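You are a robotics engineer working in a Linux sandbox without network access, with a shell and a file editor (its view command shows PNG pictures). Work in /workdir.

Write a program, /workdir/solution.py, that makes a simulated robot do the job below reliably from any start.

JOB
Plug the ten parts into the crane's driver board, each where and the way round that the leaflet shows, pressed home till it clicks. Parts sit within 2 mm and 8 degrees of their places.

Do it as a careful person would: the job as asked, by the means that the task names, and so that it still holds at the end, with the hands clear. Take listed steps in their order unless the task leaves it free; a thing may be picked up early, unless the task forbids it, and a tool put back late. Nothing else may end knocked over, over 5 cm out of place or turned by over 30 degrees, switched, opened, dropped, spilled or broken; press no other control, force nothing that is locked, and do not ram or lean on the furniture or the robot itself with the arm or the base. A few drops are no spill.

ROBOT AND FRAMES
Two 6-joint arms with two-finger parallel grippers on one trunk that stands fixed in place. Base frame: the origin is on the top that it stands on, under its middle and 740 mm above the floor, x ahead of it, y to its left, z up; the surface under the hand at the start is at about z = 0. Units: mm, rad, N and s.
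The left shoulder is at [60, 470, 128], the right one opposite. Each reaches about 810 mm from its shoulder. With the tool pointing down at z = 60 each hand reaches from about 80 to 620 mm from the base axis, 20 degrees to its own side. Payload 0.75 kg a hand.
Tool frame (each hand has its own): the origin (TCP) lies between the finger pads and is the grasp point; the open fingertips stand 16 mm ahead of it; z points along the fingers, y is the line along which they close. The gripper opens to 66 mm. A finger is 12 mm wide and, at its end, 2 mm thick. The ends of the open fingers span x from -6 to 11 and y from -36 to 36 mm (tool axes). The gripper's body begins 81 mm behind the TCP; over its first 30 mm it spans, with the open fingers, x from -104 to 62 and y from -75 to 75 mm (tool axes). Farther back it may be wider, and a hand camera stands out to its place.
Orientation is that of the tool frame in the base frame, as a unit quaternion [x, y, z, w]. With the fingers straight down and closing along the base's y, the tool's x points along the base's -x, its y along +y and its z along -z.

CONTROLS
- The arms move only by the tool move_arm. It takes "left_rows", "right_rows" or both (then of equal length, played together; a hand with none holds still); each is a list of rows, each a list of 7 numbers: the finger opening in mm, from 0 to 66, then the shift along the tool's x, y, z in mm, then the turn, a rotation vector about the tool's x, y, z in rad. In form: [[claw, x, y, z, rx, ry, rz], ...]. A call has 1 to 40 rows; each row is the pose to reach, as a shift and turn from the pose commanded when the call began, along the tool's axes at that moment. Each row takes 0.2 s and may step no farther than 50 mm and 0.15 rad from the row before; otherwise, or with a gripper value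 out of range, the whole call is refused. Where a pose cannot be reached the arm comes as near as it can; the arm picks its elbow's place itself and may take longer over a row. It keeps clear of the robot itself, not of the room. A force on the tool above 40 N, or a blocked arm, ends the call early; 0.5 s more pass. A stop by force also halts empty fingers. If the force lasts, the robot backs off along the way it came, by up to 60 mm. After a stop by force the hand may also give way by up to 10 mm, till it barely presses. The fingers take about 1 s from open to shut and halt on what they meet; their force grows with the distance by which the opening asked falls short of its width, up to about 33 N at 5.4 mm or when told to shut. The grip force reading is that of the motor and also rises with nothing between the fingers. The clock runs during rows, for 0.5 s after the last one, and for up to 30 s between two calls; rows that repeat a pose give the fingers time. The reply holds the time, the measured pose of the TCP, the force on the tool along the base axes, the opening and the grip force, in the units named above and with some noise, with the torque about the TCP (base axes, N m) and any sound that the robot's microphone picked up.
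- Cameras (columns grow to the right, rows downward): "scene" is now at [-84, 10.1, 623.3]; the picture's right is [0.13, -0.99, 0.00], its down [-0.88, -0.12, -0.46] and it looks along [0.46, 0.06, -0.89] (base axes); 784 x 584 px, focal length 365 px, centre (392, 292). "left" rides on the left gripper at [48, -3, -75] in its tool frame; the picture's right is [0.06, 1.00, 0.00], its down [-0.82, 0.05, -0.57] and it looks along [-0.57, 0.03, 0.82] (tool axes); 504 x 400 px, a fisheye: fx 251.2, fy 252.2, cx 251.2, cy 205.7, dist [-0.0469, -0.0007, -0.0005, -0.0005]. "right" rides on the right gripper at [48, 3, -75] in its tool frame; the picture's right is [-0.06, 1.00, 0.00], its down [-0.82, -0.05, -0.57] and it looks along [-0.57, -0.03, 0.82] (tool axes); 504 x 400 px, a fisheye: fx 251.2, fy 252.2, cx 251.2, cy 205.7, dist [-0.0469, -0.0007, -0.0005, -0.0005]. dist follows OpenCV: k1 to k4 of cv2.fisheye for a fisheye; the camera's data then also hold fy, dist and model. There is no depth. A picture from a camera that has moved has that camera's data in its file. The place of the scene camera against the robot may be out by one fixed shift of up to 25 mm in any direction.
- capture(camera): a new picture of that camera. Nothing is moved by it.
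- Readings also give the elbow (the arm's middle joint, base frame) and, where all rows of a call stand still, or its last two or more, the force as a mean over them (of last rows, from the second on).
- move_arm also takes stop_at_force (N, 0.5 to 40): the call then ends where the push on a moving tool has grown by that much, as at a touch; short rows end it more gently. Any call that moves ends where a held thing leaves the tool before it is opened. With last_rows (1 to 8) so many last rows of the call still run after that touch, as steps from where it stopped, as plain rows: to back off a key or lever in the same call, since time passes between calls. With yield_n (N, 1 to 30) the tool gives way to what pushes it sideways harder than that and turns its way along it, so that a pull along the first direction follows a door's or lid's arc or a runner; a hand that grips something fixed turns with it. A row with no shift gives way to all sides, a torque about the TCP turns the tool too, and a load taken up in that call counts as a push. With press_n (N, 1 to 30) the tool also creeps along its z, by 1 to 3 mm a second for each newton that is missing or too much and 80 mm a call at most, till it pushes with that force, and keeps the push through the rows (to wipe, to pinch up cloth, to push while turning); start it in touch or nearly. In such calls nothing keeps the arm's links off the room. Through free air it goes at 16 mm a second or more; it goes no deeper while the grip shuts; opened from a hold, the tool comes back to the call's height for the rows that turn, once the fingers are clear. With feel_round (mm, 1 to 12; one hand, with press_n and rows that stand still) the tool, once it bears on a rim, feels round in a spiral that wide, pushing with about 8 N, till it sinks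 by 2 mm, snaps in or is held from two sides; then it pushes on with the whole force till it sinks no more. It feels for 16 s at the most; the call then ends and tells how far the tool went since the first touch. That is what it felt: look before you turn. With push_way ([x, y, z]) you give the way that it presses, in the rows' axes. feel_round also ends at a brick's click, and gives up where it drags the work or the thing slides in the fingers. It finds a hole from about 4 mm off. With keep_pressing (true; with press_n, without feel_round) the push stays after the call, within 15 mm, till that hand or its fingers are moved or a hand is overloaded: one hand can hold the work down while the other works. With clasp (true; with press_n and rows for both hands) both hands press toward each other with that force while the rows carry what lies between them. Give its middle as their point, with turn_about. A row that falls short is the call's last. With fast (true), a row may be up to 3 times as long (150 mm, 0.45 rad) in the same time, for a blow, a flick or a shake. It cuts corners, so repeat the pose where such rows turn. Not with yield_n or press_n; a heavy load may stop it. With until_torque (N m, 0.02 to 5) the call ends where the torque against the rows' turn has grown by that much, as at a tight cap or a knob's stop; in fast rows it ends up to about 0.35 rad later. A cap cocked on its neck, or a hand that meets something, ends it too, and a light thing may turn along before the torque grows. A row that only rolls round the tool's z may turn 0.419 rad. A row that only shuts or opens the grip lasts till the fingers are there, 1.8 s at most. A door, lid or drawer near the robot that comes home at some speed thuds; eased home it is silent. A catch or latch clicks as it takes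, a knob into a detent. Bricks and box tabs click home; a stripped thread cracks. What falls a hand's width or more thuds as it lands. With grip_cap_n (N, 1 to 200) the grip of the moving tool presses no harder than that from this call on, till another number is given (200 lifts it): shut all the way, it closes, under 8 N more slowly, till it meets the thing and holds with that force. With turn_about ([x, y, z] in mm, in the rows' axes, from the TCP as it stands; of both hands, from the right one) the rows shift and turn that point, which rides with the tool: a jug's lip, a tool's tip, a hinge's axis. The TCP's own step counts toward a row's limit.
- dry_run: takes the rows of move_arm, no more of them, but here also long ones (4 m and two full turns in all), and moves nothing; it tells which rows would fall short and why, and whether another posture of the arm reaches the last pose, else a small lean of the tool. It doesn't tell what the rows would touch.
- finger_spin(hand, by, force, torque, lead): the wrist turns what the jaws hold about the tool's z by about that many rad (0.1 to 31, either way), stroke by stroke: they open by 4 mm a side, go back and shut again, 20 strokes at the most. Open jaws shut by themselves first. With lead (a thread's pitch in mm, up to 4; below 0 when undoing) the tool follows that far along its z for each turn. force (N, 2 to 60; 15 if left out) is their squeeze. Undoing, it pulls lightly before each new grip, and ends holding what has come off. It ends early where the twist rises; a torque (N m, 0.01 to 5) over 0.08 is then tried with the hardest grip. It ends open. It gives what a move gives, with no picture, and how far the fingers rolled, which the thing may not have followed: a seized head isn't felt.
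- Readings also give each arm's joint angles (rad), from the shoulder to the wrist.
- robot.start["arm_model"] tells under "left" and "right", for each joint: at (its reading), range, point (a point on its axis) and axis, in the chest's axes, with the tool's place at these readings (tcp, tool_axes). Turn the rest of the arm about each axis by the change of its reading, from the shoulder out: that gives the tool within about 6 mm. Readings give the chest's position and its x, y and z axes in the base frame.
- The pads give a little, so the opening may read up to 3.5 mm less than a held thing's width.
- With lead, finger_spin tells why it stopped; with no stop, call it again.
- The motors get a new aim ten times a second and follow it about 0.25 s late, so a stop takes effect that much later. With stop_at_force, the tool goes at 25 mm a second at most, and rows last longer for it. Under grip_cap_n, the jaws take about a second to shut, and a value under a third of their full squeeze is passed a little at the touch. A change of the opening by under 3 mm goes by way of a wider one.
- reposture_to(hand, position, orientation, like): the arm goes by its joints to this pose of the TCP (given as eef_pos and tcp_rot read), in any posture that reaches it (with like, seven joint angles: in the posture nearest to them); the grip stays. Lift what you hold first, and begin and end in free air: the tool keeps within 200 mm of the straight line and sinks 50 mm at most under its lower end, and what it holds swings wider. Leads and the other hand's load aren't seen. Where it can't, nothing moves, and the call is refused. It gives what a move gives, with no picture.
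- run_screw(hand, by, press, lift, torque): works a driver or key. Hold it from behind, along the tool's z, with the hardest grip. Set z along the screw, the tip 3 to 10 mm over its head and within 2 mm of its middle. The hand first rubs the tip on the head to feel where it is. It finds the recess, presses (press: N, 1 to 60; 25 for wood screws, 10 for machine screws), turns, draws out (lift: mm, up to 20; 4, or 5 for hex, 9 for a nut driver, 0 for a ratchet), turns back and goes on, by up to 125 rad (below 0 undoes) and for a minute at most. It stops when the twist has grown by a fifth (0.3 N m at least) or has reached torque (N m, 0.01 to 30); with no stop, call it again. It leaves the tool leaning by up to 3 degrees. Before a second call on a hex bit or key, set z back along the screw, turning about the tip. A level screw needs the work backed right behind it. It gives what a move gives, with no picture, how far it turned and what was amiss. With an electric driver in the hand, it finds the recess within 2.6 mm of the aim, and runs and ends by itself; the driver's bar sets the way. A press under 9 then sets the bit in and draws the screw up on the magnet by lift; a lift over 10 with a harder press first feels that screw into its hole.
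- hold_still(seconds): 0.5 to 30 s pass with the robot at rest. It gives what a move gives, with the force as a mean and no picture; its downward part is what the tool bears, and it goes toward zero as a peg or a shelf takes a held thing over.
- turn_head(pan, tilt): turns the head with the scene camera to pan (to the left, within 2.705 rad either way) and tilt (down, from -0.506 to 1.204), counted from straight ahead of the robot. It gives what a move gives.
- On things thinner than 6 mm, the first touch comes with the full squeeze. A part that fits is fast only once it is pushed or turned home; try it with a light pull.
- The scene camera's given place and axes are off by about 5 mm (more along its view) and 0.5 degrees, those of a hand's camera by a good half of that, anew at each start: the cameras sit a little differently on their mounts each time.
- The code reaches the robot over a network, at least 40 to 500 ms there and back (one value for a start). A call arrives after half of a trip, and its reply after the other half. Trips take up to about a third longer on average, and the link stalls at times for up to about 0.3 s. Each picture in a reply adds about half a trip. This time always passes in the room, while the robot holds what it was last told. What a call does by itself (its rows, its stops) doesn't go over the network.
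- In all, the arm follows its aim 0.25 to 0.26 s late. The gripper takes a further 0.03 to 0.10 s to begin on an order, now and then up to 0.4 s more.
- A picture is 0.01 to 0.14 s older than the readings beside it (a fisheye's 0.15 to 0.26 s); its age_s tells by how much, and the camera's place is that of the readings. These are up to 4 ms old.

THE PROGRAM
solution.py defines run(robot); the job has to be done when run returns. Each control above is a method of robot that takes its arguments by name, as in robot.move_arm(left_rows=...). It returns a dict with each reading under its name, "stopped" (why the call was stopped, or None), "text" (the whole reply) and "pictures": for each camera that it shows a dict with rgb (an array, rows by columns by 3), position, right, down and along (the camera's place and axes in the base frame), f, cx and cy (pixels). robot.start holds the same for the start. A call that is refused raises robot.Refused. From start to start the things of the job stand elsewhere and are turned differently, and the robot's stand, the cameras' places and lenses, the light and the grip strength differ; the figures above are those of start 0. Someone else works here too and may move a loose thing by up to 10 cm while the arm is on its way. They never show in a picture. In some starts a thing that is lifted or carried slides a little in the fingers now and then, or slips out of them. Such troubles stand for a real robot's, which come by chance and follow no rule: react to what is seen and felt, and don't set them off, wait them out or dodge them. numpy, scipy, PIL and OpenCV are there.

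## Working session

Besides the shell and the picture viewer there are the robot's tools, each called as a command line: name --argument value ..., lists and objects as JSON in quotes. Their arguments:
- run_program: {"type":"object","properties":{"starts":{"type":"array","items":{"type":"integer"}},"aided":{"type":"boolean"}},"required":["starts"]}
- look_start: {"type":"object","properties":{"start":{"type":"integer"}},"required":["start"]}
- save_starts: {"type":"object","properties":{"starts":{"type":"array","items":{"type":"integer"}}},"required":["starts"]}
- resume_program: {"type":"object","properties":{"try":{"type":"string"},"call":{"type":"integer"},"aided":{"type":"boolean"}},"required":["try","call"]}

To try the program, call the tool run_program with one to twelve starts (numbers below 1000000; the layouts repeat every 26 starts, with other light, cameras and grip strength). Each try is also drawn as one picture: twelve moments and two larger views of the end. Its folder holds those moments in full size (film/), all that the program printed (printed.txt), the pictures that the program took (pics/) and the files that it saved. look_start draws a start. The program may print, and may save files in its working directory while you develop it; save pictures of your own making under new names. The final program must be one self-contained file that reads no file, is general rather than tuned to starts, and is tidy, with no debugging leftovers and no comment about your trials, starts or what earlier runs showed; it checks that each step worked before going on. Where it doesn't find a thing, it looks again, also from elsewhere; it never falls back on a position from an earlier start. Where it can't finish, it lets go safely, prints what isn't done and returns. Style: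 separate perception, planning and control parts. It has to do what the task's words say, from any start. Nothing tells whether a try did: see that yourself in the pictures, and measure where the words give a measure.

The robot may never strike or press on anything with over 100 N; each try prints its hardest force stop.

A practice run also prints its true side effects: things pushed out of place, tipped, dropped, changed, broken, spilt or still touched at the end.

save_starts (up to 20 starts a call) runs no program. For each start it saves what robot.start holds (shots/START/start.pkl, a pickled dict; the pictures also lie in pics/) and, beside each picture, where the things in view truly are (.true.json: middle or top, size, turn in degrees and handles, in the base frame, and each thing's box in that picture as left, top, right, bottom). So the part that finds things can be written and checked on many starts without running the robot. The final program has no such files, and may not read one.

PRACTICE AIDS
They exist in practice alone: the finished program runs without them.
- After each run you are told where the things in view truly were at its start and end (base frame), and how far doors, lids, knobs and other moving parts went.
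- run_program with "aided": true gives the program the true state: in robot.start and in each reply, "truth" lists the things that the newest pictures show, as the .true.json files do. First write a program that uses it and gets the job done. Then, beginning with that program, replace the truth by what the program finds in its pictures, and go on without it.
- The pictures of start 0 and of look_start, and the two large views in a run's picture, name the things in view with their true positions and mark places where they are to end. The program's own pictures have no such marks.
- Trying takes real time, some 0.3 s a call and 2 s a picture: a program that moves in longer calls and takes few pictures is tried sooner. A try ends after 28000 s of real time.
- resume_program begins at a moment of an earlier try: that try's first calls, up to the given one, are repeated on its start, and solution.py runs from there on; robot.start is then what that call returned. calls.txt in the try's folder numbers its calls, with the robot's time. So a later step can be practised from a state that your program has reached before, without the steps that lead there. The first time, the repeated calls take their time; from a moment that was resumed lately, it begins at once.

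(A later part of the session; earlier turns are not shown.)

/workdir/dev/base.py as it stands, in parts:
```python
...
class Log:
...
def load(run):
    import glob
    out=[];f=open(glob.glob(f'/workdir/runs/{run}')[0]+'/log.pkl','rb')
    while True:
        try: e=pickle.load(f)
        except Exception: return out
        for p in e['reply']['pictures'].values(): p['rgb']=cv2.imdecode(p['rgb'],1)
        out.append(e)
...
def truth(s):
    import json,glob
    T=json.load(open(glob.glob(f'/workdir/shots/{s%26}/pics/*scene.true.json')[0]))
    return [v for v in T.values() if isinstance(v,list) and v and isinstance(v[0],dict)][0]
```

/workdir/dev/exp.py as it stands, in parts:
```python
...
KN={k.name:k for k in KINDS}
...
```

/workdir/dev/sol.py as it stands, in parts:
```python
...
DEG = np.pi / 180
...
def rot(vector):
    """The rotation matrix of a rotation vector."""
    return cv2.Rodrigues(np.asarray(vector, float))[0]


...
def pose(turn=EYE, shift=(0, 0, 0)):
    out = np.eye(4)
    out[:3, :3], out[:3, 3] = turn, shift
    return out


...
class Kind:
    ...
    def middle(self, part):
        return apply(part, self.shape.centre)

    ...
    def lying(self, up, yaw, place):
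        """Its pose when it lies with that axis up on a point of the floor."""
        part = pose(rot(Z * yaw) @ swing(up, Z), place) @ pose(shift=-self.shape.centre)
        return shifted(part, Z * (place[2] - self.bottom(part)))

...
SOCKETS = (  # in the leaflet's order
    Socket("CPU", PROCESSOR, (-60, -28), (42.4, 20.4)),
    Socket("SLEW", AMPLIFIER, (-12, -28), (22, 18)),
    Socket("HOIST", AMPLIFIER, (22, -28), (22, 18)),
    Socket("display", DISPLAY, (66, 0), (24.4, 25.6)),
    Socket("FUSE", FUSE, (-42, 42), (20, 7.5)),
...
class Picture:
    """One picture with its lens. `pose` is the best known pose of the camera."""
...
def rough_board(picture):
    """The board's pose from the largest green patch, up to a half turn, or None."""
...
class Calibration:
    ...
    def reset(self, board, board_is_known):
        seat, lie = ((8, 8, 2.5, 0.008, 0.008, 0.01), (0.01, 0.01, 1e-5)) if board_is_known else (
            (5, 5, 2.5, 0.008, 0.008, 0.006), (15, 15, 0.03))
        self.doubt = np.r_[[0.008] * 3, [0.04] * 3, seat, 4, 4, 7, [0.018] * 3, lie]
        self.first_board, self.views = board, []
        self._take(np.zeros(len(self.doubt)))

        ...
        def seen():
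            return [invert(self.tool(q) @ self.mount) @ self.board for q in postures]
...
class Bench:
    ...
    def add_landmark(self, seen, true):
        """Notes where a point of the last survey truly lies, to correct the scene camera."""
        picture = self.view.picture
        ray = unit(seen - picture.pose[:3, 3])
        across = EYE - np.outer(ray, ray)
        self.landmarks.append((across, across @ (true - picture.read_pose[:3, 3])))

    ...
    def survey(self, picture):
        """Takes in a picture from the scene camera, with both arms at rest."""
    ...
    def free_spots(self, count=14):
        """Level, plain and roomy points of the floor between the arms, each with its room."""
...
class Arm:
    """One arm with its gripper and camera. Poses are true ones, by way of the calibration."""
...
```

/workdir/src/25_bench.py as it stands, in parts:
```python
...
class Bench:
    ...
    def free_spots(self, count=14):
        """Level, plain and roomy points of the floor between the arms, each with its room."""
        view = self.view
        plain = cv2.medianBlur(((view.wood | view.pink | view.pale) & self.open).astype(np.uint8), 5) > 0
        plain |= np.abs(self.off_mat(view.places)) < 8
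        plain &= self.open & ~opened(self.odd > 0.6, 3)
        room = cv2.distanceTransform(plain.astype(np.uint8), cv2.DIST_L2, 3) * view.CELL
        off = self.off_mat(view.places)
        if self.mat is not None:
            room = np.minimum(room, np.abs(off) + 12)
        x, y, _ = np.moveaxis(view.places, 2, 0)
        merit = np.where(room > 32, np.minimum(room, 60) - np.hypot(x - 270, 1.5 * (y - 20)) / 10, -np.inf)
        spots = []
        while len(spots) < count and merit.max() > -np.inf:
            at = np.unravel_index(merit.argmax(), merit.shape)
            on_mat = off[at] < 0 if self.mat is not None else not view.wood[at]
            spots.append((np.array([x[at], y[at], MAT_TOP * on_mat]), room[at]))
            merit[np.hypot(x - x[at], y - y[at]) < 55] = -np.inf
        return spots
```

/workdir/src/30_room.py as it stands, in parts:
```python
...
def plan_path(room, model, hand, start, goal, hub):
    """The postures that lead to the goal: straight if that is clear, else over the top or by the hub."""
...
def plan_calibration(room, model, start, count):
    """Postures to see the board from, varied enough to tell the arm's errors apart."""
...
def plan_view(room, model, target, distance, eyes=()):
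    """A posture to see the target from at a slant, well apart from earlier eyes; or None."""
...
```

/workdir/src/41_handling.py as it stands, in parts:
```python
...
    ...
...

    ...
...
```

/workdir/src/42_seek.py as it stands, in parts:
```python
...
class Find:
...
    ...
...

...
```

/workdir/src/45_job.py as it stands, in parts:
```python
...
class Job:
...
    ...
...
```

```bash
# ---- Feeling for a socket --------------------------------------------------------------

class MouthSearch:
    """Where the part has to come down to enter its socket, given where it did not."""

    STEP, PLAY = 0.15, 0.6

    def __init__(self, unsure):
        """`unsure` is the level direction in which the part's place in the hand is least known."""
        line = np.arange(-30, 31) * self.STEP
        self.offsets = np.stack(np.meshgrid(line, line), -1)
        along, across = self.offsets @ unsure, self.offsets @ (unsure[::-1] * [1, -1])
        self.belief = sum(share * np.exp(-0.5 * ((along / 1.4) ** 2 + across ** 2) / spread ** 2) / spread ** 2
                          for share, spread in ((0.8, 0.5), (0.2, 1.2)))

    def missed(self, offset):
        self.belief *= 1 - 0.85 * np.exp(-(norm(self.offsets - offset) / self.PLAY) ** 3)

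    def best(self):
        chance = cv2.GaussianBlur(self.belief, (0, 0), 0.4 / self.STEP)
        return self.offsets[np.unravel_index(chance.argmax(), chance.shape)]
EOF
cat > src/40_arm.py <<'EOF'


# ======================================================================================
# Control
# ======================================================================================

class Setback(Exception):
    """A step did not work."""


class Arm:
    """One arm with its gripper and camera. Poses are true ones, by way of the calibration.

    Friction holds each joint until its aim is off by more than a band. The shoulder's band is by
    far the widest, so fine work is split: the other joints line up, then the shoulder alone sinks.
    """

    BAND = np.array([(-2, -31, -5, -5, -4, -2), (3, 10, 8, 1, 4, 3)]) * 1e-3
    STIFFNESS = np.array([100, 265, 227, 15, 40, 10]) * 1e3  # N mm per rad
    SHOULDER = np.eye(6)[1]
    ROW_SHIFT, ROW_TURN, ROWS = 46.0, 0.145, 40

    def __init__(self, robot, side, rest):
        self.robot, self.side = robot, side
        self.kinematics = Kinematics(robot.start, side)
        self.sounds = []
        self._read(robot.start)
        self.aim, self.opening = self.q, WIDE_OPEN
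        self.gains = white_balance(robot.start["pictures"][side])
        camera = Picture(robot.start["pictures"][side]).read_pose
        self.model = Calibration(self.kinematics, invert(self.kinematics.forward(self.q)) @ camera)
        self.rest = self.kinematics.inverse(rest)

    def _read(self, reply):
        turn = Rotation.from_quat(reply[f"{self.side}_tcp_rot"]).as_matrix()
        self.q = self.kinematics.inverse(pose(turn, reply[f"{self.side}_eef_pos"]))
        self.width = reply[f"{self.side}_grip_width"]
        for heard in re.findall(r"heard:(.*)", reply["text"]):
            self.sounds += re.findall(r"snap|click|pop", heard)

    @property
    def tool(self):
        return self.model.tool(self.q)

    @property
    def latched(self):
        """Whether the last thing heard was a part clicking home."""
        return bool(self.sounds) and self.sounds[-1] != "pop"

    def look(self):
        picture = Picture(self.robot.capture(camera=self.side)["pictures"][self.side], self.gains)
        picture.pose = self.model.tool(self.model.joints_of(picture)) @ self.model.mount
        picture.hidden = finger_mask(picture, self.model.mount, self.width)
        return picture

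    def _steps(self, aims, pace):
        """The aims with as many between them as keeps each row within its limits."""
        steps = [self.aim]
        for goal in aims:
            count, longest = 1, np.inf
            while longest > 1:
                between = np.linspace(steps[-1], goal, count + 1)
                tools = [self.kinematics.forward(q) for q in between]
                longest = max(max(norm((a - b)[:3, 3]) / self.ROW_SHIFT, turn_angle(a, b) / self.ROW_TURN)
                              for a, b in zip(tools, tools[1:])) / pace
                count = int(np.ceil(count * longest))
            steps += list(between[1:])
        return steps[1:]

    def play(self, aims, pace=1.0, rest=0):
        """Sends the joints' aims along a path, and holds the last for so many rows."""
        steps = self._steps([*aims, *[aims[-1]] * rest], pace)
        for first in range(0, len(steps), self.ROWS):
            some, origin = steps[first:first + self.ROWS], self.kinematics.forward(self.aim)
            rows = [[float(self.opening), *difference(origin, self.kinematics.forward(q)).tolist()] for q in some]
            reply = self.robot.move_arm(**{f"{self.side}_rows": rows})
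            self._read(reply)
            if reply["stopped"]:
                self.aim = self.q
                raise Setback(reply["stopped"])
            self.aim = some[-1]

    def _lag(self, way):
        """How far the aims have to be ahead of the joints to move them that way, or to rest them."""
        return self.BAND.mean(0) + np.clip(way / 0.002, -1, 1) * np.ptp(self.BAND, axis=0) / 2

    def follow(self, path, pace=1.0, rest=0):
        """Goes through postures, having first taken up the joints' slack."""
        ways = np.diff([self.q, *path], axis=0)
        aims = [q + self._lag(way) for q, way in zip(path, ways) if np.any(way)]
        self.play([self.q + self._lag(next((way for way in ways if np.any(way)), 0))] + aims, pace, rest)

    def glide(self, tool, pace=0.4, rest=0):
        """Goes to a pose nearby in a straight line."""
        start, way = self.tool, difference(self.tool, tool)
        shares = np.linspace(0, 1, 2 + int(norm(way[:3]) / (self.ROW_SHIFT * pace)))[1:]
        self.follow([self.model.joints(start @ nudge(share * way)) for share in shares], pace, rest)

    def landing(self, point, height):
        """Where a point of the tool comes to that height if only the shoulder moves."""
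        q = self.q
        for _ in range(2):
            q = q + self.SHOULDER * (apply(self.model.tool(q), point)[2] - height) / self.model.lever(q)
        return self.model.tool(q)

    def line_up(self, tool, point, within, tries):
        """Sets all joints but the shoulder so that sinking brings the tool's point to its place."""
        goal, place = self.model.joints(tool), apply(tool, point)
        for attempt in range(tries):
            landing = self.landing(point, place[2])
            if norm(apply(landing, point) - place) < within * (1 + attempt / 4) and turn_angle(landing, tool) < within / 25:
                return
            way, slack = goal - self.q, self.aim - self.q
            lag = self._lag(way)
            stuck = (attempt > 0) & (np.abs(way) > 0.002) & (way * (slack - lag) > 0)
            self.play([np.where(self.SHOULDER, self.q + self._lag(0), goal + np.where(stuck, (slack + lag) / 2, lag))])

    def sink(self, depth, stride=4.0):
        """Lowers the tool by the shoulder alone, that far or till it bears lightly; tells if it bears."""
        lever, aim = self.model.lever(self.q), self.q + self._lag(self.SHOULDER)
        end = self.q[1] + depth / lever
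        while (end - self.q[1]) * lever > 0.5:
            if (aim[1] - self.q[1] - self.BAND[1, 1]) > 0.012:
                return True
            aim = aim + self.SHOULDER * np.clip((end - self.q[1]) * lever, 1.2, stride) / lever
            self.play([aim], 0.2)
        return False

    def rise(self, height):
        """Lifts the tool by the shoulder alone."""
        lever = self.model.lever(self.q)
        end, aim = self.q[1] - height / lever, self.q + self._lag(-self.SHOULDER)
        for _ in range(3):
            if (self.q[1] - end) * lever > 1:
                aim = aim + self.SHOULDER * (end - self.q[1])
                self.play([aim], 0.3)

    def press(self, point, force):
        """Pushes a point of the tool straight down with about that force."""
        def height(q):
            return apply(self.model.tool(q), point)[2]
        torques = np.array([height(self.q) - height(self.q + 1e-4 * axis) for axis in np.eye(6)]) * 1e4 * force
        self.play([self.q + self._lag(self.SHOULDER) + torques / self.STIFFNESS], 0.15)

    def grip(self, opening):
        """Eases off whatever the tool bears on, then sets the fingers."""
        relaxed = self.q + self._lag(0)
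        if opening > 0 and np.abs(self.aim - relaxed)[1] > 0.025:
            self.play([relaxed], 0.3)
        self.opening = min(opening, WIDE_OPEN)
        self.play([relaxed if opening > 0 else self.aim], rest=1)
EOF
cat > src/41_handling.py <<'EOF'


# ---- Moving about and looking ----------------------------------------------------------

@dataclass
class Load:
    """A part in a hand."""
    kind: Kind
    width: float
    pose: np.ndarray  # in the tool's frame
    source: np.ndarray  # where it lay


class Station:
    """The robot at its bench: both arms, what is known round them, and safe travel."""

    def __init__(self, robot):
        self.robot, self.bench, self.finder = robot, Bench(), BoardFinder()
        self.gains = white_balance(robot.start["pictures"]["scene"])
        self.arms = {"left": Arm(robot, "left", pose(facing(-0.4), (290, 380, 150))),
                     "right": Arm(robot, "right", pose(facing(0.6), (280, -350, 200)))}

    def fixed_blocks(self, arm):
        """What the arm must never touch, the other hand at its rest included."""
        others = [(other.model.tool(other.rest), np.array([-105, -78, -240]), np.array([65, 78, 20]))
                  for other in self.arms.values() if other is not arm]
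        return self.bench.fixed_blocks() + others

    def room(self, arm):
        return Room(self.fixed_blocks(arm) + self.bench.loose_blocks())

    def travel(self, arm, goal, load=None, rest=2):
        """Takes an arm to a posture, with the other one out of the way."""
        if goal is not arm.rest:
            self.park(*(other for other in self.arms.values() if other is not arm))
        hand = hand_points(max(arm.width, arm.opening), load and apply(load.pose, load.kind.shape.corners))
        arm.follow(plan_path(self.room(arm), arm.model, hand, arm.q, goal, arm.rest), 1.0, rest)

    def park(self, *arms):
        for arm in arms:
            if np.abs(arm.q - arm.rest).max() > 0.1:
                self.travel(arm, arm.rest, rest=0)

    def survey(self):
        self.park(*self.arms.values())
        self.bench.survey(Picture(self.robot.capture(camera="scene")["pictures"]["scene"], self.gains))

    def look_at(self, arm, target, distance, earlier=()):
        """A picture of the target from another side than the earlier ones, or None."""
        goal = plan_view(self.room(arm), arm.model, target, distance, [picture.pose[:3, 3] for picture in earlier])
        if goal is None:
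            return None
        arm.opening = WIDE_OPEN
        self.travel(arm, goal)
        return arm.look()

    def get_ready(self):
        """Clears the view, finds the board and calibrates both arms on it."""
        for arm in self.arms.values():
            arm.follow([arm.rest])
        bench = self.bench
        for pan, tilt in ((0.4, 1.0), (-0.2, 1.0), (0.1, 0.85), (0.1, 1.1)):
            self.survey()
            bench.board = seen = rough_board(bench.view.picture)
            if seen is not None:
                break
            self.robot.turn_head(pan=pan, tilt=tilt)
        else:
            raise Setback("the driver board is not in sight")
        bench.survey(bench.view.picture)
        self._calibrate(self.arms["left"], False)
        bench.board = self.arms["left"].model.board
        bench.add_landmark(seen[:3, 3], bench.board[:3, 3])
        bench.survey(bench.view.picture)
        self._calibrate(self.arms["right"], True)

    def _calibrate(self, arm, board_is_known):
        model = arm.model
        model.reset(self.bench.board, board_is_known)
        for count in (8, 14):
            for q in plan_calibration(self.room(arm), model, arm.q, count):
                self.travel(arm, q)
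                picture = arm.look()
                ways_round = [model.board] + [model.board @ HALF_TURN] * (not board_is_known and not model.views)
                (guess, _), board = max(((self.finder.search(picture, invert(picture.pose) @ board), board)
                                         for board in ways_round), key=lambda option: option[0][1])
                found = self.finder.measure(picture, guess)
                if found and len(found[1]) > 8:
                    if not model.views:
                        model.reset(board, board_is_known)
                    misfit = model.add_view(picture, *found[1:])
                    trace("cal", arm.side, len(found[1]), misfit)  # dev
            if len(model.views) >= 5:
                return
        raise Setback(f"the {arm.side} camera cannot read the board")
EOF
cat > src/42_seek.py <<'EOF'


# ---- Finding a part --------------------------------------------------------------------

@dataclass
class Find:
    """A loose part as one arm has seen it."""
    kind: Kind
    arm: Arm
    pose: np.ndarray
    views: list
    neighbours: list

    @property
    def middle(self):
        return self.kind.middle(self.pose)


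class Seeker:
    """Finds loose parts: roughly with the scene camera, then exactly with a hand's camera."""

    CLOSE, FAR, CERTAIN = 140, 280, 0.3

    def __init__(self, station):
        self.station, self.bench = station, station.bench

    def find(self, kind):
        self.station.survey()
        tried = []
        for place, from_scene in self._sightings(kind):
            if all(norm((place - other)[:2]) > 20 for other in tried) or not from_scene:
                tried.append(place)
                found = self.examine(kind, place, self._nearest_arm(place))
                if found:
                    if from_scene and norm(found.middle - place) < 35:
                        self.bench.add_landmark(place, found.middle)
                    return found
        raise Setback(f"no loose {kind.name} is in sight")

    def _nearest_arm(self, place):
        left, right = self.station.arms.values()
        reach = [norm((place - arm.kinematics.shoulder)[:2]) for arm in (left, right)]
        return left if reach[0] < max(575, reach[1]) else right

    def _sightings(self, kind):
        """Places to examine: first by the scene camera, then by the hands' from all over the table."""
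        for place, _ in self.bench.view.sightings(kind, self.bench.odd)[:3]:
            yield place, True
        for x, y in ((330, 0), (480, 100), (160, 80), (160, -140), (330, -220), (510, -260), (540, -70), (180, 280)):
            target = np.array([x, y, 0.0])
            picture = self.station.look_at(self._nearest_arm(target), target, self.FAR)
            if picture is not None:
                view, odd = self._flattened(picture, target, 150)
                for place, _ in view.sightings(kind, odd, 0.3)[:2]:
                    yield place, False

    def _flattened(self, picture, place, half):
        view = TableView(picture, place[:2] - half, place[:2] + half - 1e-3, max(place[2], 8))
        return view, view.odd * self.bench.within_reach(view)

    def examine(self, kind, place, arm, doubt=45):
        """Looks closely for a part within so many mm of the place. Gives a Find or None."""
        pictures = [self.station.look_at(arm, place, self.CLOSE)]
        if pictures[0] is None:
            return None
        view, odd = self._flattened(pictures[0], place, 90)
        sightings = [(likeness * np.exp(-0.5 * (norm(at - place) / doubt) ** 2), at)
                     for at, likeness in view.sightings(kind, odd, 0.1) if norm(at - place) < 1.3 * doubt]
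        place = max(sightings, key=lambda sighting: sighting[0], default=(0, place))[1]
        for _ in range(3):
            picture = self.station.look_at(arm, place, self.CLOSE, pictures)
            pictures = [picture] * (picture is not None) + pictures
            part, views, lead = identify_part(pictures, kind, place, self.bench.floors(place))
            sure = certainty(views, part)
            trace("examine", kind.name, arm.side, place, kind.middle(part), part[2, :3], sure, lead, views=views, part=part)  # dev
            if sure < 0.6 * self.CERTAIN or lead < -0.1:
                return None
            place = kind.middle(part)
            if picture is None or (sure > self.CERTAIN and lead > 0.06):
                break
        if sure < self.CERTAIN or lead < 0:
            return None
        return Find(kind, arm, part, views, neighbours_of(views, part))
EOF
cat > src/43_pick.py <<'EOF'


# ---- Picking up and putting down -------------------------------------------------------

class Carrier:
    """Grips parts and sets them down."""

    HOVER = 30.0

    def __init__(self, station):
        self.station = station

    def pick(self, found, grasp):
        """Grips and lifts a part, and measures how it sits in the hand."""
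        arm, kind = found.arm, found.kind
        arm.opening = WIDE_OPEN
        self.station.travel(arm, arm.model.joints(shifted(found.pose @ grasp.tool, Z * self.HOVER)))
        part, sure = relocate_part(arm.look(), kind, found.pose)
        trace("hover", kind.middle(part) - found.middle, turn_angle(part, found.pose) / DEG, sure, part=part, kind=kind)  # dev
        if sure < 0.15:
            raise Setback(f"the {kind.name} is no longer where it was seen")
        tool = part @ grasp.tool
        arm.grip(grasp.opening)
        arm.glide(shifted(tool, Z * 7))
        arm.line_up(tool, FINGER_TIP, 0.8, 3)
        arm.sink(arm.tool[2, 3] - tool[2, 3] + (4 if kind is FUSE else 0), 4 if kind is FUSE else 7)
        trace("at grasp", difference(tool, arm.tool)[:3], (arm.tool - tool)[2, 3])  # dev
        if arm.tool[2, 3] - tool[2, 3] > 4:
            raise Setback(f"the fingers met something beside the {kind.name}")
        arm.grip(0)
        expected = invert(arm.tool) @ part
        self._check_width(arm, kind, grasp.width)
        arm.glide(shifted(arm.tool, Z * 45), rest=2)
        load = Load(kind, grasp.width, expected, part)
        self.inspect(arm, load, arm.look())
        return load

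    @staticmethod
    def _check_width(arm, kind, width):
        if not -3.2 < arm.width - width < 1.2:
            raise Setback(f"the {kind.name} is not square in the fingers, which are {arm.width:.0f} mm apart")

    def inspect(self, arm, load, picture):
        """Measures anew how the part sits in the hand."""
        self._check_width(arm, load.kind, load.width)
        firm, sure = locate_held(picture, arm.model.mount, load.kind, load.pose, True)
        slid, sure_if_slid = locate_held(picture, arm.model.mount, load.kind, load.pose, False)
        trace("held", arm.width, load.kind.middle(firm) - load.kind.middle(load.pose), sure, load.kind.middle(slid) - load.kind.middle(load.pose), sure_if_slid, part=firm, slid=slid, expected=load.pose, kind=load.kind, mount=arm.model.mount)  # dev
        load.pose = slid if sure_if_slid > sure + 0.08 else firm
        if max(sure, sure_if_slid) < 0.1:
            raise Setback(f"the {load.kind.name} does not sit in the fingers as it should")

    def put_down(self, arm, load, goal):
        """Sets the part down till it bears on the floor, lets go and rises."""
        tool = goal @ invert(load.pose)
        self.station.travel(arm, arm.model.joints(shifted(tool, Z * self.HOVER)), load, rest=0)
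        arm.glide(shifted(tool, Z * 6))
        arm.line_up(tool, FINGER_TIP, 1.5, 1)
        bears = arm.sink(arm.tool[2, 3] - tool[2, 3] + 10)
        trace("put", bears, (arm.tool - tool)[:3, 3])  # dev
        self.let_go(arm, load.width + 12)

    def let_go(self, arm, opening):
        arm.grip(opening)
        arm.glide(shifted(arm.tool, Z * 40))
EOF
cat > src/44_plug.py <<'EOF'


# ---- Plugging in -----------------------------------------------------------------------

class Plugger:
    """Brings a held part into its socket and presses it till it clicks."""

    HOVER, PECKS, FORCES = 24.0, 8, (7, 11, 15, 19, 23)

    def __init__(self, station, carrier):
        self.station, self.bench, self.carrier = station, station.bench, carrier

    def plug(self, arm, load, socket, goal):
        """`goal` tells which of the part's equal ways round is meant."""
        seat = invert(self.bench.board) @ goal
        arm.sounds.clear()
        search = None
        for _ in range(3):
            before = load.pose
            self._sight(arm, load, socket, seat)
            if search is None or norm((load.pose - before)[:3, 3]) > 0.8:
                search = MouthSearch(unit(np.cross(arm.tool[:3, 1], Z)[:2]))
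            if self._seek_and_press(arm, load, socket, self.bench.board @ seat, search):
                self.carrier.let_go(arm, load.width + RELEASE)
                return
            arm.glide(shifted(arm.tool, Z * self.HOVER))
        raise Setback(f"the {load.kind.name} does not click into {socket.label}")

    def _sight(self, arm, load, socket, seat):
        """Hovers over the socket and measures board and part in one picture."""
        tool = shifted(self.bench.board @ seat, Z * (socket.depth + self.HOVER)) @ invert(load.pose)
        self.station.travel(arm, arm.model.joints(tool), load)
        picture, board = arm.look(), self.bench.board
        self.carrier.inspect(arm, load, picture)
        blocks = self.bench.board_blocks() + [load.kind.block(invert(board) @ arm.tool @ load.pose)]
        found = self.station.finder.measure(picture, invert(picture.pose) @ board, (1, 0.3 * DEG), blocks, 3)
        trace("board", found and len(found[1]), found and (picture.pose @ found[0] @ seat - board @ seat)[:3, 3])  # dev
        if found:
            self.bench.board = picture.pose @ found[0]

    def _seek_and_press(self, arm, load, socket, home, search):
        """Sets the part down here and there till it enters, then presses. Tells if it clicked."""
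        tips = load.pose[:3, 3]

        def offset():
            return apply(arm.tool, tips) - home[:3, 3]

        def tool_at(aside, height):
            return shifted(home, np.r_[aside, height]) @ invert(load.pose)

        rim = socket.depth
        arm.glide(tool_at(search.best(), rim + 5))
        for _ in range(self.PECKS):
            if offset()[2] < rim + 2:
                arm.rise(rim + 3.5 - offset()[2])
            arm.line_up(tool_at(search.best(), rim), tips, 0.3, 5)
            aimed = (apply(arm.landing(tips, home[2, 3] + rim), tips) - home[:3, 3])[:2]
            arm.sink(offset()[2] - (rim - socket.depth) - 1)
            trace("peck", search.best(), aimed, offset(), rotvec(arm.tool @ load.pose @ invert(home)) / DEG, arm.sounds, tool=arm.tool)  # dev
            if arm.latched or offset()[2] < rim - 2.5:
                for force in self.FORCES:
                    if not arm.latched:
                        arm.press(tips, force)
                        trace("  press", force, offset(), arm.sounds)  # dev
                if arm.latched:
                    trace("home", load.kind.name, offset(), arm.tool[:3, :3].T @ offset(), tool=arm.tool)  # dev
                    return True
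                search.missed(aimed)
                return False
            rim = offset()[2]
            search.missed((aimed + offset()[:2]) / 2)
        return False
EOF
cat > src/45_job.py <<'EOF'


# ---- The job ---------------------------------------------------------------------------

class Job:
    """Fills the sockets in the leaflet's order, checking each step and trying again where one fails."""

    SETBACKS, CARRIES = 5, 12

    def __init__(self, robot):
        self.station = Station(robot)
        self.bench, self.arms = self.station.bench, self.station.arms
        self.seeker, self.carrier = Seeker(self.station), Carrier(self.station)
        self.plugger = Plugger(self.station, self.carrier)

    def run(self):
        if not resumed(self):  # dev
            self.station.get_ready()
        for socket in SOCKETS:
            if socket in self.bench.seated or skip(socket): continue  # dev
            checkpoint(self, socket)  # dev
            self._fill(socket)
        self.station.park(*self.arms.values())
        for socket in SOCKETS:
            if socket not in self.bench.seated:
                print(f"Not done: no {socket.kind.name} is plugged into {socket.label}.")

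    def _fill(self, socket):
        kind, failed, setbacks, found = socket.kind, [], 0, None
        for _ in range(self.CARRIES):
            load = move = None
            try:
                found, move = self._plan(socket, found or self.seeker.find(kind), failed)
                load = self.carrier.pick(found, move.grasp)
                if move.final:
                    self.plugger.plug(found.arm, load, socket, move.goal)
                    self.bench.seated.append(socket)
                    found.arm.play([found.arm.aim]); trace("after", found.arm.look() and "", part=self.bench.board @ socket.seat(), kind=kind)  # dev
                    return
                self.carrier.put_down(found.arm, load, move.goal)
                place = kind.middle(move.goal)
                self.bench.loose = self.bench.loose_blocks(found.middle, 20)[:-len(self.bench.heap) - 1]
                found = self.seeker.examine(kind, place, self.seeker._nearest_arm(place), 20)
            except Setback as setback:
                print(f"{socket.label}: {setback}")
                if move:
                    failed.append(found.pose @ move.grasp.tool)
                    self._recover(found.arm, load)
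                found, setbacks = None, setbacks + 1
                if setbacks == self.SETBACKS:
                    return

    def _plan(self, socket, found, failed):
        """The next carry, and the part as seen by the arm that is to make it."""
        fixed = {side: Room(self.station.fixed_blocks(arm)) for side, arm in self.arms.items()}
        models = {side: arm.model for side, arm in self.arms.items()}
        for sides in (list(self.arms), None):
            loose = Room(self.bench.loose_blocks(found.middle, 60) + found.neighbours + ROBOT_BLOCKS)
            planner = RoutePlanner(socket, self.bench.board, models, fixed, loose, self.bench.free_spots())
            move = planner.first_move(found.pose, sides or [found.arm.side], failed)
            if move is None:
                raise Setback(f"no hand can get at the {socket.kind.name}")
            trace("plan", move.side, "final" if move.final else found.kind.middle(move.goal), move.goal[2, :3], "w", move.grasp.width, "along", move.grasp.tool[:3, 2], (found.pose @ move.grasp.tool)[:3, 2])  # dev
            if move.side == found.arm.side:
                break
            found = self.seeker.examine(socket.kind, found.middle, self.arms[move.side], 20)
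            if found is None:
                raise Setback(f"the {move.side} hand does not see the {socket.kind.name}")
        return found, move

    def _recover(self, arm, load):
        """Empties the hand safely after a setback."""
        try:
            if load and arm.opening == 0 and arm.width > 3:
                self.carrier.put_down(arm, load, load.source)
            else:
                self.carrier.let_go(arm, max(arm.width + 10, arm.opening))
        except Setback:
            arm.grip(arm.width + 10)


def run(robot):
    Job(robot).run()
EOF
python3 - <<'EOF'
def sub(f,a,b,n=1):
    s=open('/workdir/src/'+f).read(); assert a in s,(f,a); open('/workdir/src/'+f,'w').write(s.replace(a,b) if n==0 else s.replace(a,b,n))
sub('00_head.py','import zlib','import re\nimport zlib')
sub('00_head.py','X, Y, Z = EYE\n','X, Y, Z = EYE\nHALF_TURN = np.diag([-1.0, -1.0, 1.0, 1.0])\n')
sub('13_hand_model.py','WIDE_OPEN = 66.0','FINGER_HALF = 5.2  # half the width of a finger\'s end\nWIDE_OPEN, RELEASE = 66.0, 7.0  # the full opening, and how far the fingers open on the board')
sub('13_hand_model.py','def hand_points(opening):\n    """Points on the hand\'s surface, and','def hand_points(opening, load=None):\n    """Points on the surface of the hand and its load, and')
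sub('13_hand_model.py','np.concatenate([fingers, HAND_BODY])','np.concatenate([fingers, HAND_BODY] + ([] if load is None else [load]))')
open('/workdir/src/13_hand_model.py','a').write('\n\nOPEN_HAND = hand_points(WIDE_OPEN)\n')
sub('23_calibration.py','''    def joints_of(self, picture):''','''    def lever(self, q):
        """How far the fingers' ends sink for each rad that the shoulder turns."""
        reach = apply(self.tool(q), FINGER_TIP) - self.kinematics.shoulder
        return max(reach @ [np.cos(q[0]), np.sin(q[0]), 0], 100)

    def joints_of(self, picture):''')
sub('31_route.py','def __init__(self, socket, models,','def __init__(self, socket, board, models,')
sub('31_route.py','self.socket, self.kind, self.models, self.fixed, self.loose = socket, socket.kind,','self.kind, self.models, self.fixed, self.loose = socket.kind,')
sub('31_route.py','models["left"].board @','board @')
sub('31_route.py','''def first_move(self, part, failed=()):
        """The first carry of the best chain, or None. `failed` lists tool poses to shun."""''','''def first_move(self, part, sides, failed):
        """The best chain's first carry, by an arm of those sides, or None. `failed` lists tool poses to shun."""''')
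sub('31_route.py','''        for (index, (_, grasp)), tool in''','''        costs[0, [side not in sides for side, _ in self.holds]] = np.inf
        for (index, (_, grasp)), tool in''')
sub('24_parts.py','''def locate_held(''','''def identify_part(pictures, kind, near, floors):
    """A loose part's pose and views, and by what share that beats the best other reading."""
    def readings(sort):
        views = [PartView(picture, picture.pose, sort, near, slack) for picture in pictures]
        return views, sorted((found for floor in floors for found in locate_part(views, near, floor)),
                             key=lambda found: -found[0])

    slack = 12
    views, found = readings(kind)
    best, part = found[0]
    rivals = [score for score, other in found
              if min(turn_angle(other, same) for same in kind.alike(part)) > 35 * DEG]
    if kind in (SHORT_PLUG, LONG_PLUG):
        rivals.append(readings(LONG_PLUG if kind is SHORT_PLUG else SHORT_PLUG)[1][0][0])
    return part, views, (best - max(rivals, default=0)) / max(best, 1)


def relocate_part(picture, kind, part):
    """The pose of a part that should still lie as it did, and how certain that is."""
    view = PartView(picture, picture.pose, kind, kind.middle(part), 8)
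    pull = staying(kind, part, (3, 3, 0.4), np.array([0.5, 0.5, 3]) * DEG)
    found = max((fit_part([view], start, pull) for start in (part, view.slide(part)[0])), key=view.score)
    return found, certainty([view], found)


def neighbours_of(views, part):
    """Boxes round the other small things near a part: what stands out in all its pictures."""
    kind, odd, own = views[0].kind, 1, True
    middle = kind.middle(part)
    for picture in (view.picture for view in views):
        table = TableView(picture, middle[:2] - 80, middle[:2] + 79, kind.bottom(part) + 5)
        outline = picture.on_level(picture.pixels(apply(invert(picture.pose) @ part, kind.shape.corners)),
                                   table.places[0, 0, 2])
        cells = np.rint((outline - table.places[0, 0])[:, 1::-1] / table.CELL).astype(np.int32)
        behind = grown(cv2.fillConvexPoly(np.zeros(table.odd.shape, np.uint8), cv2.convexHull(cells), 1), 5)
        odd, own = np.minimum(odd, np.where(behind | ~table.seen, 1, table.odd)), own & (behind | ~table.seen)
    return table.small_things(odd * ~own)


def locate_held(''')
EOF
cat dev/build.py
```

```text
import glob,sys
def source(): return ''.join(open(f).read() for f in sorted(glob.glob('/workdir/src/*.py')))
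open('/workdir/dev/sol.py','w').write(source())
```

```bash
cd /workdir && cat > dev/build.py <<'EOF'
import glob,sys,re
def source(): return ''.join(open(f).read() for f in sorted(glob.glob('/workdir/src/*.py')))
def final(): return ''.join(l for l in source().splitlines(True) if not l.rstrip().endswith('# dev'))
open('/workdir/dev/sol.py','w').write(source()+'\n\ndef trace(*a,**k): pass\n')
if 'final' in sys.argv: open('/workdir/solution.py','w').write(final())
EOF
cat > dev/harness.py <<'EOF'
"""dev wrapper: logging, trace.txt, checkpoints and resume"""
import sys; sys.path.insert(0,'/workdir/dev')
import base,pickle,os,time,glob,copy,traceback,numpy as np,sol
def fmt(x):
    if isinstance(x,np.ndarray): return '['+' '.join(fmt(float(v)) for v in x.ravel())+']'
    if isinstance(x,(float,np.floating)): return ('%.2f' if abs(x)<3 else '%.1f' if abs(x)<50 else '%.0f')%x
    return str(x)
def run(robot,only=None,resume=None,hook=None):
    robot=base.Log(robot); out=open('trace.txt','w'); ev=open('events.pkl','wb'); state=None; job=None; last={}
    if resume:
        S=[(pickle.load(open(f,'rb')),f) for f in glob.glob(f'/workdir/runs/{resume}*/state_*.pkl')]
        state,f=min(S,key=lambda s:abs(s[0]['t']-robot.start['time_s'])+np.abs(np.subtract(s[0]['pos'],robot.start['left_eef_pos'])).sum())
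        robot.n=state['n']+1; robot.start=pickle.load(open(os.path.dirname(f)+'/start.pkl','rb')); print('resumed',f,file=out)
    pickle.dump(robot.start,open('start.pkl','wb'))
    put=robot._put
    def _put(n,k,r):
        for p in r.get('pictures',{}).values(): p['n']=robot.n
        if 'left_eef_pos' in r: last.update(r)
        if r.get('truth') and r.get('pictures'): last['tr']=r['truth']
        if n=='move_arm':
            x=' '.join(l for l in r['text'].split('\n') if not l.startswith(('left_','right_','time','chest','head','stops so far','heard: snap')))
            if x.strip(): print('   !!',robot.n,x,file=out)
        put(n,k,r)
    robot._put=_put
    init=sol.Picture.__init__
    def pinit(s,d,gains=1.0): init(s,d,gains); s.n=d.get('n')
    sol.Picture.__init__=pinit
    look=sol.Arm.look
    def plook(a):
        p=look(a); pickle.dump(dict(tag='look',n=p.n,side=a.side,pose=p.pose,mount=a.model.mount,w=a.width,gains=a.gains),ev); last['look']=p.n; return p
    sol.Arm.look=plook
    def trace(tag,*a,**k):
        print(robot.n-1,'%.0fs'%last.get('time_s',0),tag,*map(fmt,a),file=out,flush=True)
        if 'views' in k: k['kind']=k['views'][0].kind; k['views']=[v.picture.n for v in k['views']]
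        if 'kind' in k: k['kind']=k['kind'].name
        pickle.dump(dict(tag=tag,n=robot.n-1,a=a,look=last.get('look'),**k),ev); ev.flush()
    def checkpoint(job,socket):
        b=job.bench; arms={}
        for s,a in job.arms.items():
            m=copy.copy(a.model); m.views=[]; arms[s]=dict(aim=a.aim,q=a.q,opening=a.opening,width=a.width,model=m)
        pickle.dump(dict(n=robot.n-1,t=last.get('time_s',0),pos=last.get('left_eef_pos',[0,0,0]),arms=arms,bench={k:v for k,v in vars(b).items() if k not in('view','odd','open','seated')},seated=[s.label for s in b.seated]),open(f'state_{robot.n-1}.pkl','wb'))
        trace('=====',socket.label,'cpu',round(time.process_time()))
    sol.trace,sol.checkpoint,sol.skip=trace,checkpoint,lambda s:only is not None and s.label not in only
    job=sol.Job(robot)
    if state:
        for s,a in job.arms.items(): vars(a).update(state['arms'][s])
        vars(job.bench).update(state['bench']); job.bench.seated=[s for s in sol.SOCKETS if s.label in state['seated']]; job.station.get_ready=lambda:None
    try: hook(job) if hook else job.run()
    except Exception: t=traceback.format_exc(); print(t[-700:]); print(t,file=out)
    trace('end','cpu',round(time.process_time())); print('seated',len(job.bench.seated),'cpu',round(time.process_time()))
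EOF
python3 - <<'EOF'
s=open('/workdir/src/45_job.py').read()
s=s.replace('''        if not resumed(self):  # dev
            self.station.get_ready()''','''        self.station.get_ready()''').replace('''            if socket not in self.bench.seated:
''','''            if skip(socket): continue  # dev
            if socket not in self.bench.seated:
''')
open('/workdir/src/45_job.py','w').write(s)
EOF
cat > mk <<'EOF'
#!/bin/bash
# ./mk "only=['CPU'],resume='012'"  -> dev solution.py ; ./mk final -> the real one
cd /workdir
if [ "$1" = final ]; then python3 dev/build.py final; else python3 dev/build.py
printf 'import sys; sys.path.insert(0,"/workdir/dev")\nimport harness\ndef run(robot): harness.run(robot,%s)\n' "$1" > solution.py; fi
python3 -c "import sys;sys.path.insert(0,'dev');import sol"
EOF
chmod +x mk; ./mk "only=['CPU','FUSE','SPEED']"
cat > /tmp/k.py <<'EOF'
from exp import *
from viz import *
import sol
class R: pass
for s in map(int,sys.argv[1:]):
    r=R(); r.start=pickle.load(open(f'shots/{s}/start.pkl','rb')); job=Job(r); b=job.bench; st=job.station
    b.survey(Picture(r.start['pictures']['scene'],st.gains)); b.board=rough_board(b.view.picture)
    T=base.truth(s); seen=b.board; b.board=pose(rot(-Z*np.pi/2),[*[t for t in T if 'socketed' in t['name']][0]['centre'][:2],19]); b.add_landmark(seen[:3,3],b.board[:3,3]); b.survey(b.view.picture)
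    print(s,[(tuple(p.astype(int).tolist()),int(x)) for p,x in b.free_spots()])
    for a in job.arms.values():
        t0=time.time(); a.model.reset(b.board,a.side=='right'); Q=plan_calibration(st.room(a),a.model,a.rest,8); t1=time.time(); print(len(Q),t1-t0,[len(plan_path(st.room(a),a.model,OPEN_HAND,x,y,a.rest)) for x,y in zip([a.rest]+Q,Q)],time.time()-t1)
    sol.trace=lambda *a,**k: print('   ',*map(__import__('harness').fmt,a))
    for t in T:
        k=KN.get(t['name'])
        if not k: continue
        S=[x for x in SOCKETS if x.kind is k][0]; up=Z if t['tilt']<45 else -Z if t['tilt']>135 else Y
        P=k.lying(up,t['yaw']*DEG,[*t['centre'][:2],6*(t['foot_top_z'][0]>3)]); job.seeker.examine=lambda k,m,arm,d:Find(k,arm,P,[],[])
        a=job.seeker._nearest_arm(k.middle(P)); t0=time.time(); v=plan_view(st.room(a),a.model,k.middle(P),140); t1=time.time()
        print(t['name'],t['centre'],t['tilt'],a.side,v is not None,round(t1-t0,2),end=''); job._plan(S,Find(k,a,P,[],[]),[]); print(round(time.time()-t1,2),end=' ')
EOF
./py /tmp/k.py 4 15
```

```text
4 [((328, 28, 6), 60), ((348, -24, 6), 60), ((150, 20, 0), 60), ((150, 76, 0), 60), ((150, -54, 0), 60), ((310, -90, 6), 60), ((248, -94, 6), 60), ((168, 128, 0), 61), ((94, 80, 0), 60), ((150, -110, 0), 60), ((112, 132, 0), 87), ((94, -110, 0), 61), ((122, -158, 0), 62), ((222, -12, 6), 34)]
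8 0.2767355442047119 [1, 1, 1, 1, 1, 1, 1, 1] 0.0681002140045166
8 0.650153398513794 [1, 1, 1, 1, 1, 1, 1, 1] 0.05239701271057129
processor module [77.0, -27.0, 9.0] 0 left True 0.03    plan left final [0.00 0.00 1.00] w 44 along [0.00 -0.26 -0.97] [-0.25 -0.07 -0.97]
0.28 amplifier module [278.0, -170.0, 9.0] 90 right True 0.01    plan right [150 76 8.5] [0.00 1.00 0.00] w 22 along [0.00 -1.00 -0.00] [-0.00 0.00 -1.00]
0.98 amplifier module [383.0, -88.0, 18.0] 0 right True 0.01    plan right [150 20.0 11.7] [-0.00 0.00 1.00] w 22 along [0.00 0.00 -1.00] [0.00 -0.00 -1.00]
0.17 display module [244.0, 37.0, 14.0] 0 left True 0.01    plan left final [0.00 0.00 1.00] w 26 along [0.00 0.00 -1.00] [0.00 0.00 -1.00]
0.24 plug-in relay [264.0, -22.0, 20.0] 0 left True 0.01    plan left final [0.00 0.00 1.00] w 14 along [0.00 0.00 -1.00] [0.00 0.00 -1.00]
0.28 plug-in relay [409.0, 35.0, 20.0] 0 left True 0.01    plan left final [0.00 0.00 1.00] w 14 along [0.00 0.00 -1.00] [0.00 0.00 -1.00]
0.2 flat fuse [438.0, -52.0, 3.0] 90 right True 0.01    plan left final [0.00 0.00 1.00] w 19 along [0.00 -0.71 -0.71] [0.63 -0.32 -0.71]
    plan left final [0.00 0.00 1.00] w 19 along [0.00 -0.71 -0.71] [0.63 -0.32 -0.71]
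0.25 short terminal plug [438.0, 188.0, 11.0] 0 left True 0.01    plan left final [0.00 0.00 1.00] w 14 along [0.00 0.00 -1.00] [0.00 0.00 -1.00]
0.26 long terminal plug [416.0, -160.0, 14.0] 16 right True 0.01    plan right [150 20.0 10.4] [-0.00 0.00 1.00] w 14 along [0.00 0.00 -1.00] [-0.00 0.00 -1.00]
0.3 speed knob [239.0, 87.0, 12.0] 28 left True 0.02    plan left final [0.00 0.00 1.00] w 19 along [0.00 0.00 -1.00] [-0.00 -0.00 -1.00]
0.32 15 [((280, -12, 6), 60), ((326, -44, 6), 61), ((256, -62, 6), 61), ((146, 30, 0), 60), ((132, -24, 0), 60), ((148, 86, 0), 60), ((366, -82, 6), 60), ((92, 82, 0), 60), ((168, 138, 0), 61), ((302, -94, 6), 56), ((112, 134, 0), 87), ((288, 44, 6), 36), ((122, -138, 0), 60), ((136, 184, 0), 91)]
8 0.4033212661743164 [1, 1, 1, 1, 1, 1, 1, 1] 0.05510759353637695
8 0.8022465705871582 [1, 1, 1, 1, 1, 1, 1, 1] 0.058348894119262695
processor module [223.0, 53.0, 15.0] 0 left True 0.01    plan left final [0.00 0.00 1.00] w 20 along [0.00 0.00 -1.00] [-0.00 0.00 -1.00]
0.33 amplifier module [181.0, -104.0, 12.0] 0 right True 0.01    plan left final [0.00 0.00 1.00] w 17 along [0.26 0.00 -0.97] [0.24 -0.10 -0.97]
    plan left final [0.00 0.00 1.00] w 17 along [0.26 0.00 -0.97] [0.24 -0.10 -0.97]
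0.36 amplifier module [307.0, -158.0, 15.0] 23 right True 0.01    plan right [280 -12.0 17.7] [-0.00 0.00 1.00] w 22 along [0.00 0.00 -1.00] [-0.00 0.00 -1.00]
0.3 display module [341.0, 49.0, 14.0] 0 left True 0.01    plan left final [0.00 0.00 1.00] w 26 along [0.00 0.00 -1.00] [-0.00 -0.00 -1.00]
0.23 plug-in relay [428.0, 122.0, 14.0] 0 left True 0.01    plan left final [0.00 0.00 1.00] w 28 along [0.00 0.00 -1.00] [0.00 0.00 -1.00]
0.22 plug-in relay [207.0, -12.0, 20.0] 0 left True 0.01    plan left final [0.00 0.00 1.00] w 14 along [0.00 0.00 -1.00] [0.00 0.00 -1.00]
0.26 flat fuse [89.0, -79.0, 3.0] 90 left True 0.02    plan right [302 -94 8.3] [0.00 1.00 0.00] w 19 along [0.00 -0.97 0.26] [-0.23 0.12 -0.97]
    plan right [136 184 2.35] [0.00 1.00 0.00] w 19 along [0.00 -0.87 0.50] [-0.45 0.23 -0.87]
1.49 short terminal plug [416.0, 4.0, 17.0] 0 left True 0.01    plan left final [0.00 0.00 1.00] w 13.2 along [0.00 0.26 -0.97] [-0.09 -0.24 -0.97]
0.28 long terminal plug [434.0, -130.0, 13.0] 14 right True 0.01    plan right [280 -12.0 16.4] [-0.00 0.00 1.00] w 14 along [0.00 0.00 -1.00] [0.00 -0.00 -1.00]
0.29 speed knob [225.0, -183.0, 8.0] 180 right True 0.02    plan left [112 134 9.3] [-1.00 0.00 0.00] w 19 along [0.71 0.00 0.71] [0.24 -0.66 -0.71]
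    plan left [280 -12.0 15.3] [-1.00 0.00 0.00] w 19 along [0.71 0.00 0.71] [0.24 -0.66 -0.71]
2.85 
```

```bash
cd /workdir && python3 - <<'EOF'
s=open('/workdir/src/25_bench.py').read()
s=s.replace('''        spots = []
''','''        merit -= np.maximum(190 - np.hypot(x, y), 0) / 3
        spots = []
''')
open('/workdir/src/25_bench.py','w').write(s)
EOF
cat > dev/ed.py <<'EOF'
import glob
def sub(f,a,b,n=1):
    f=glob.glob(f'/workdir/src/{f}*')[0]; s=open(f).read(); assert a in s,(f,a); open(f,'w').write(s.replace(a,b) if n==0 else s.replace(a,b,n))
def between(f,a,z,b):
    """replace from the start of a up to (not including) z; z=None: to the end"""
    f=glob.glob(f'/workdir/src/{f}*')[0]; s=open(f).read(); i=s.index(a); j=len(s) if z is None else s.index(z,i+1); open(f,'w').write(s[:i]+b+s[j:])
EOF
./mk "only=['CPU','FUSE','SPEED']"
```

```text
(no output)
```

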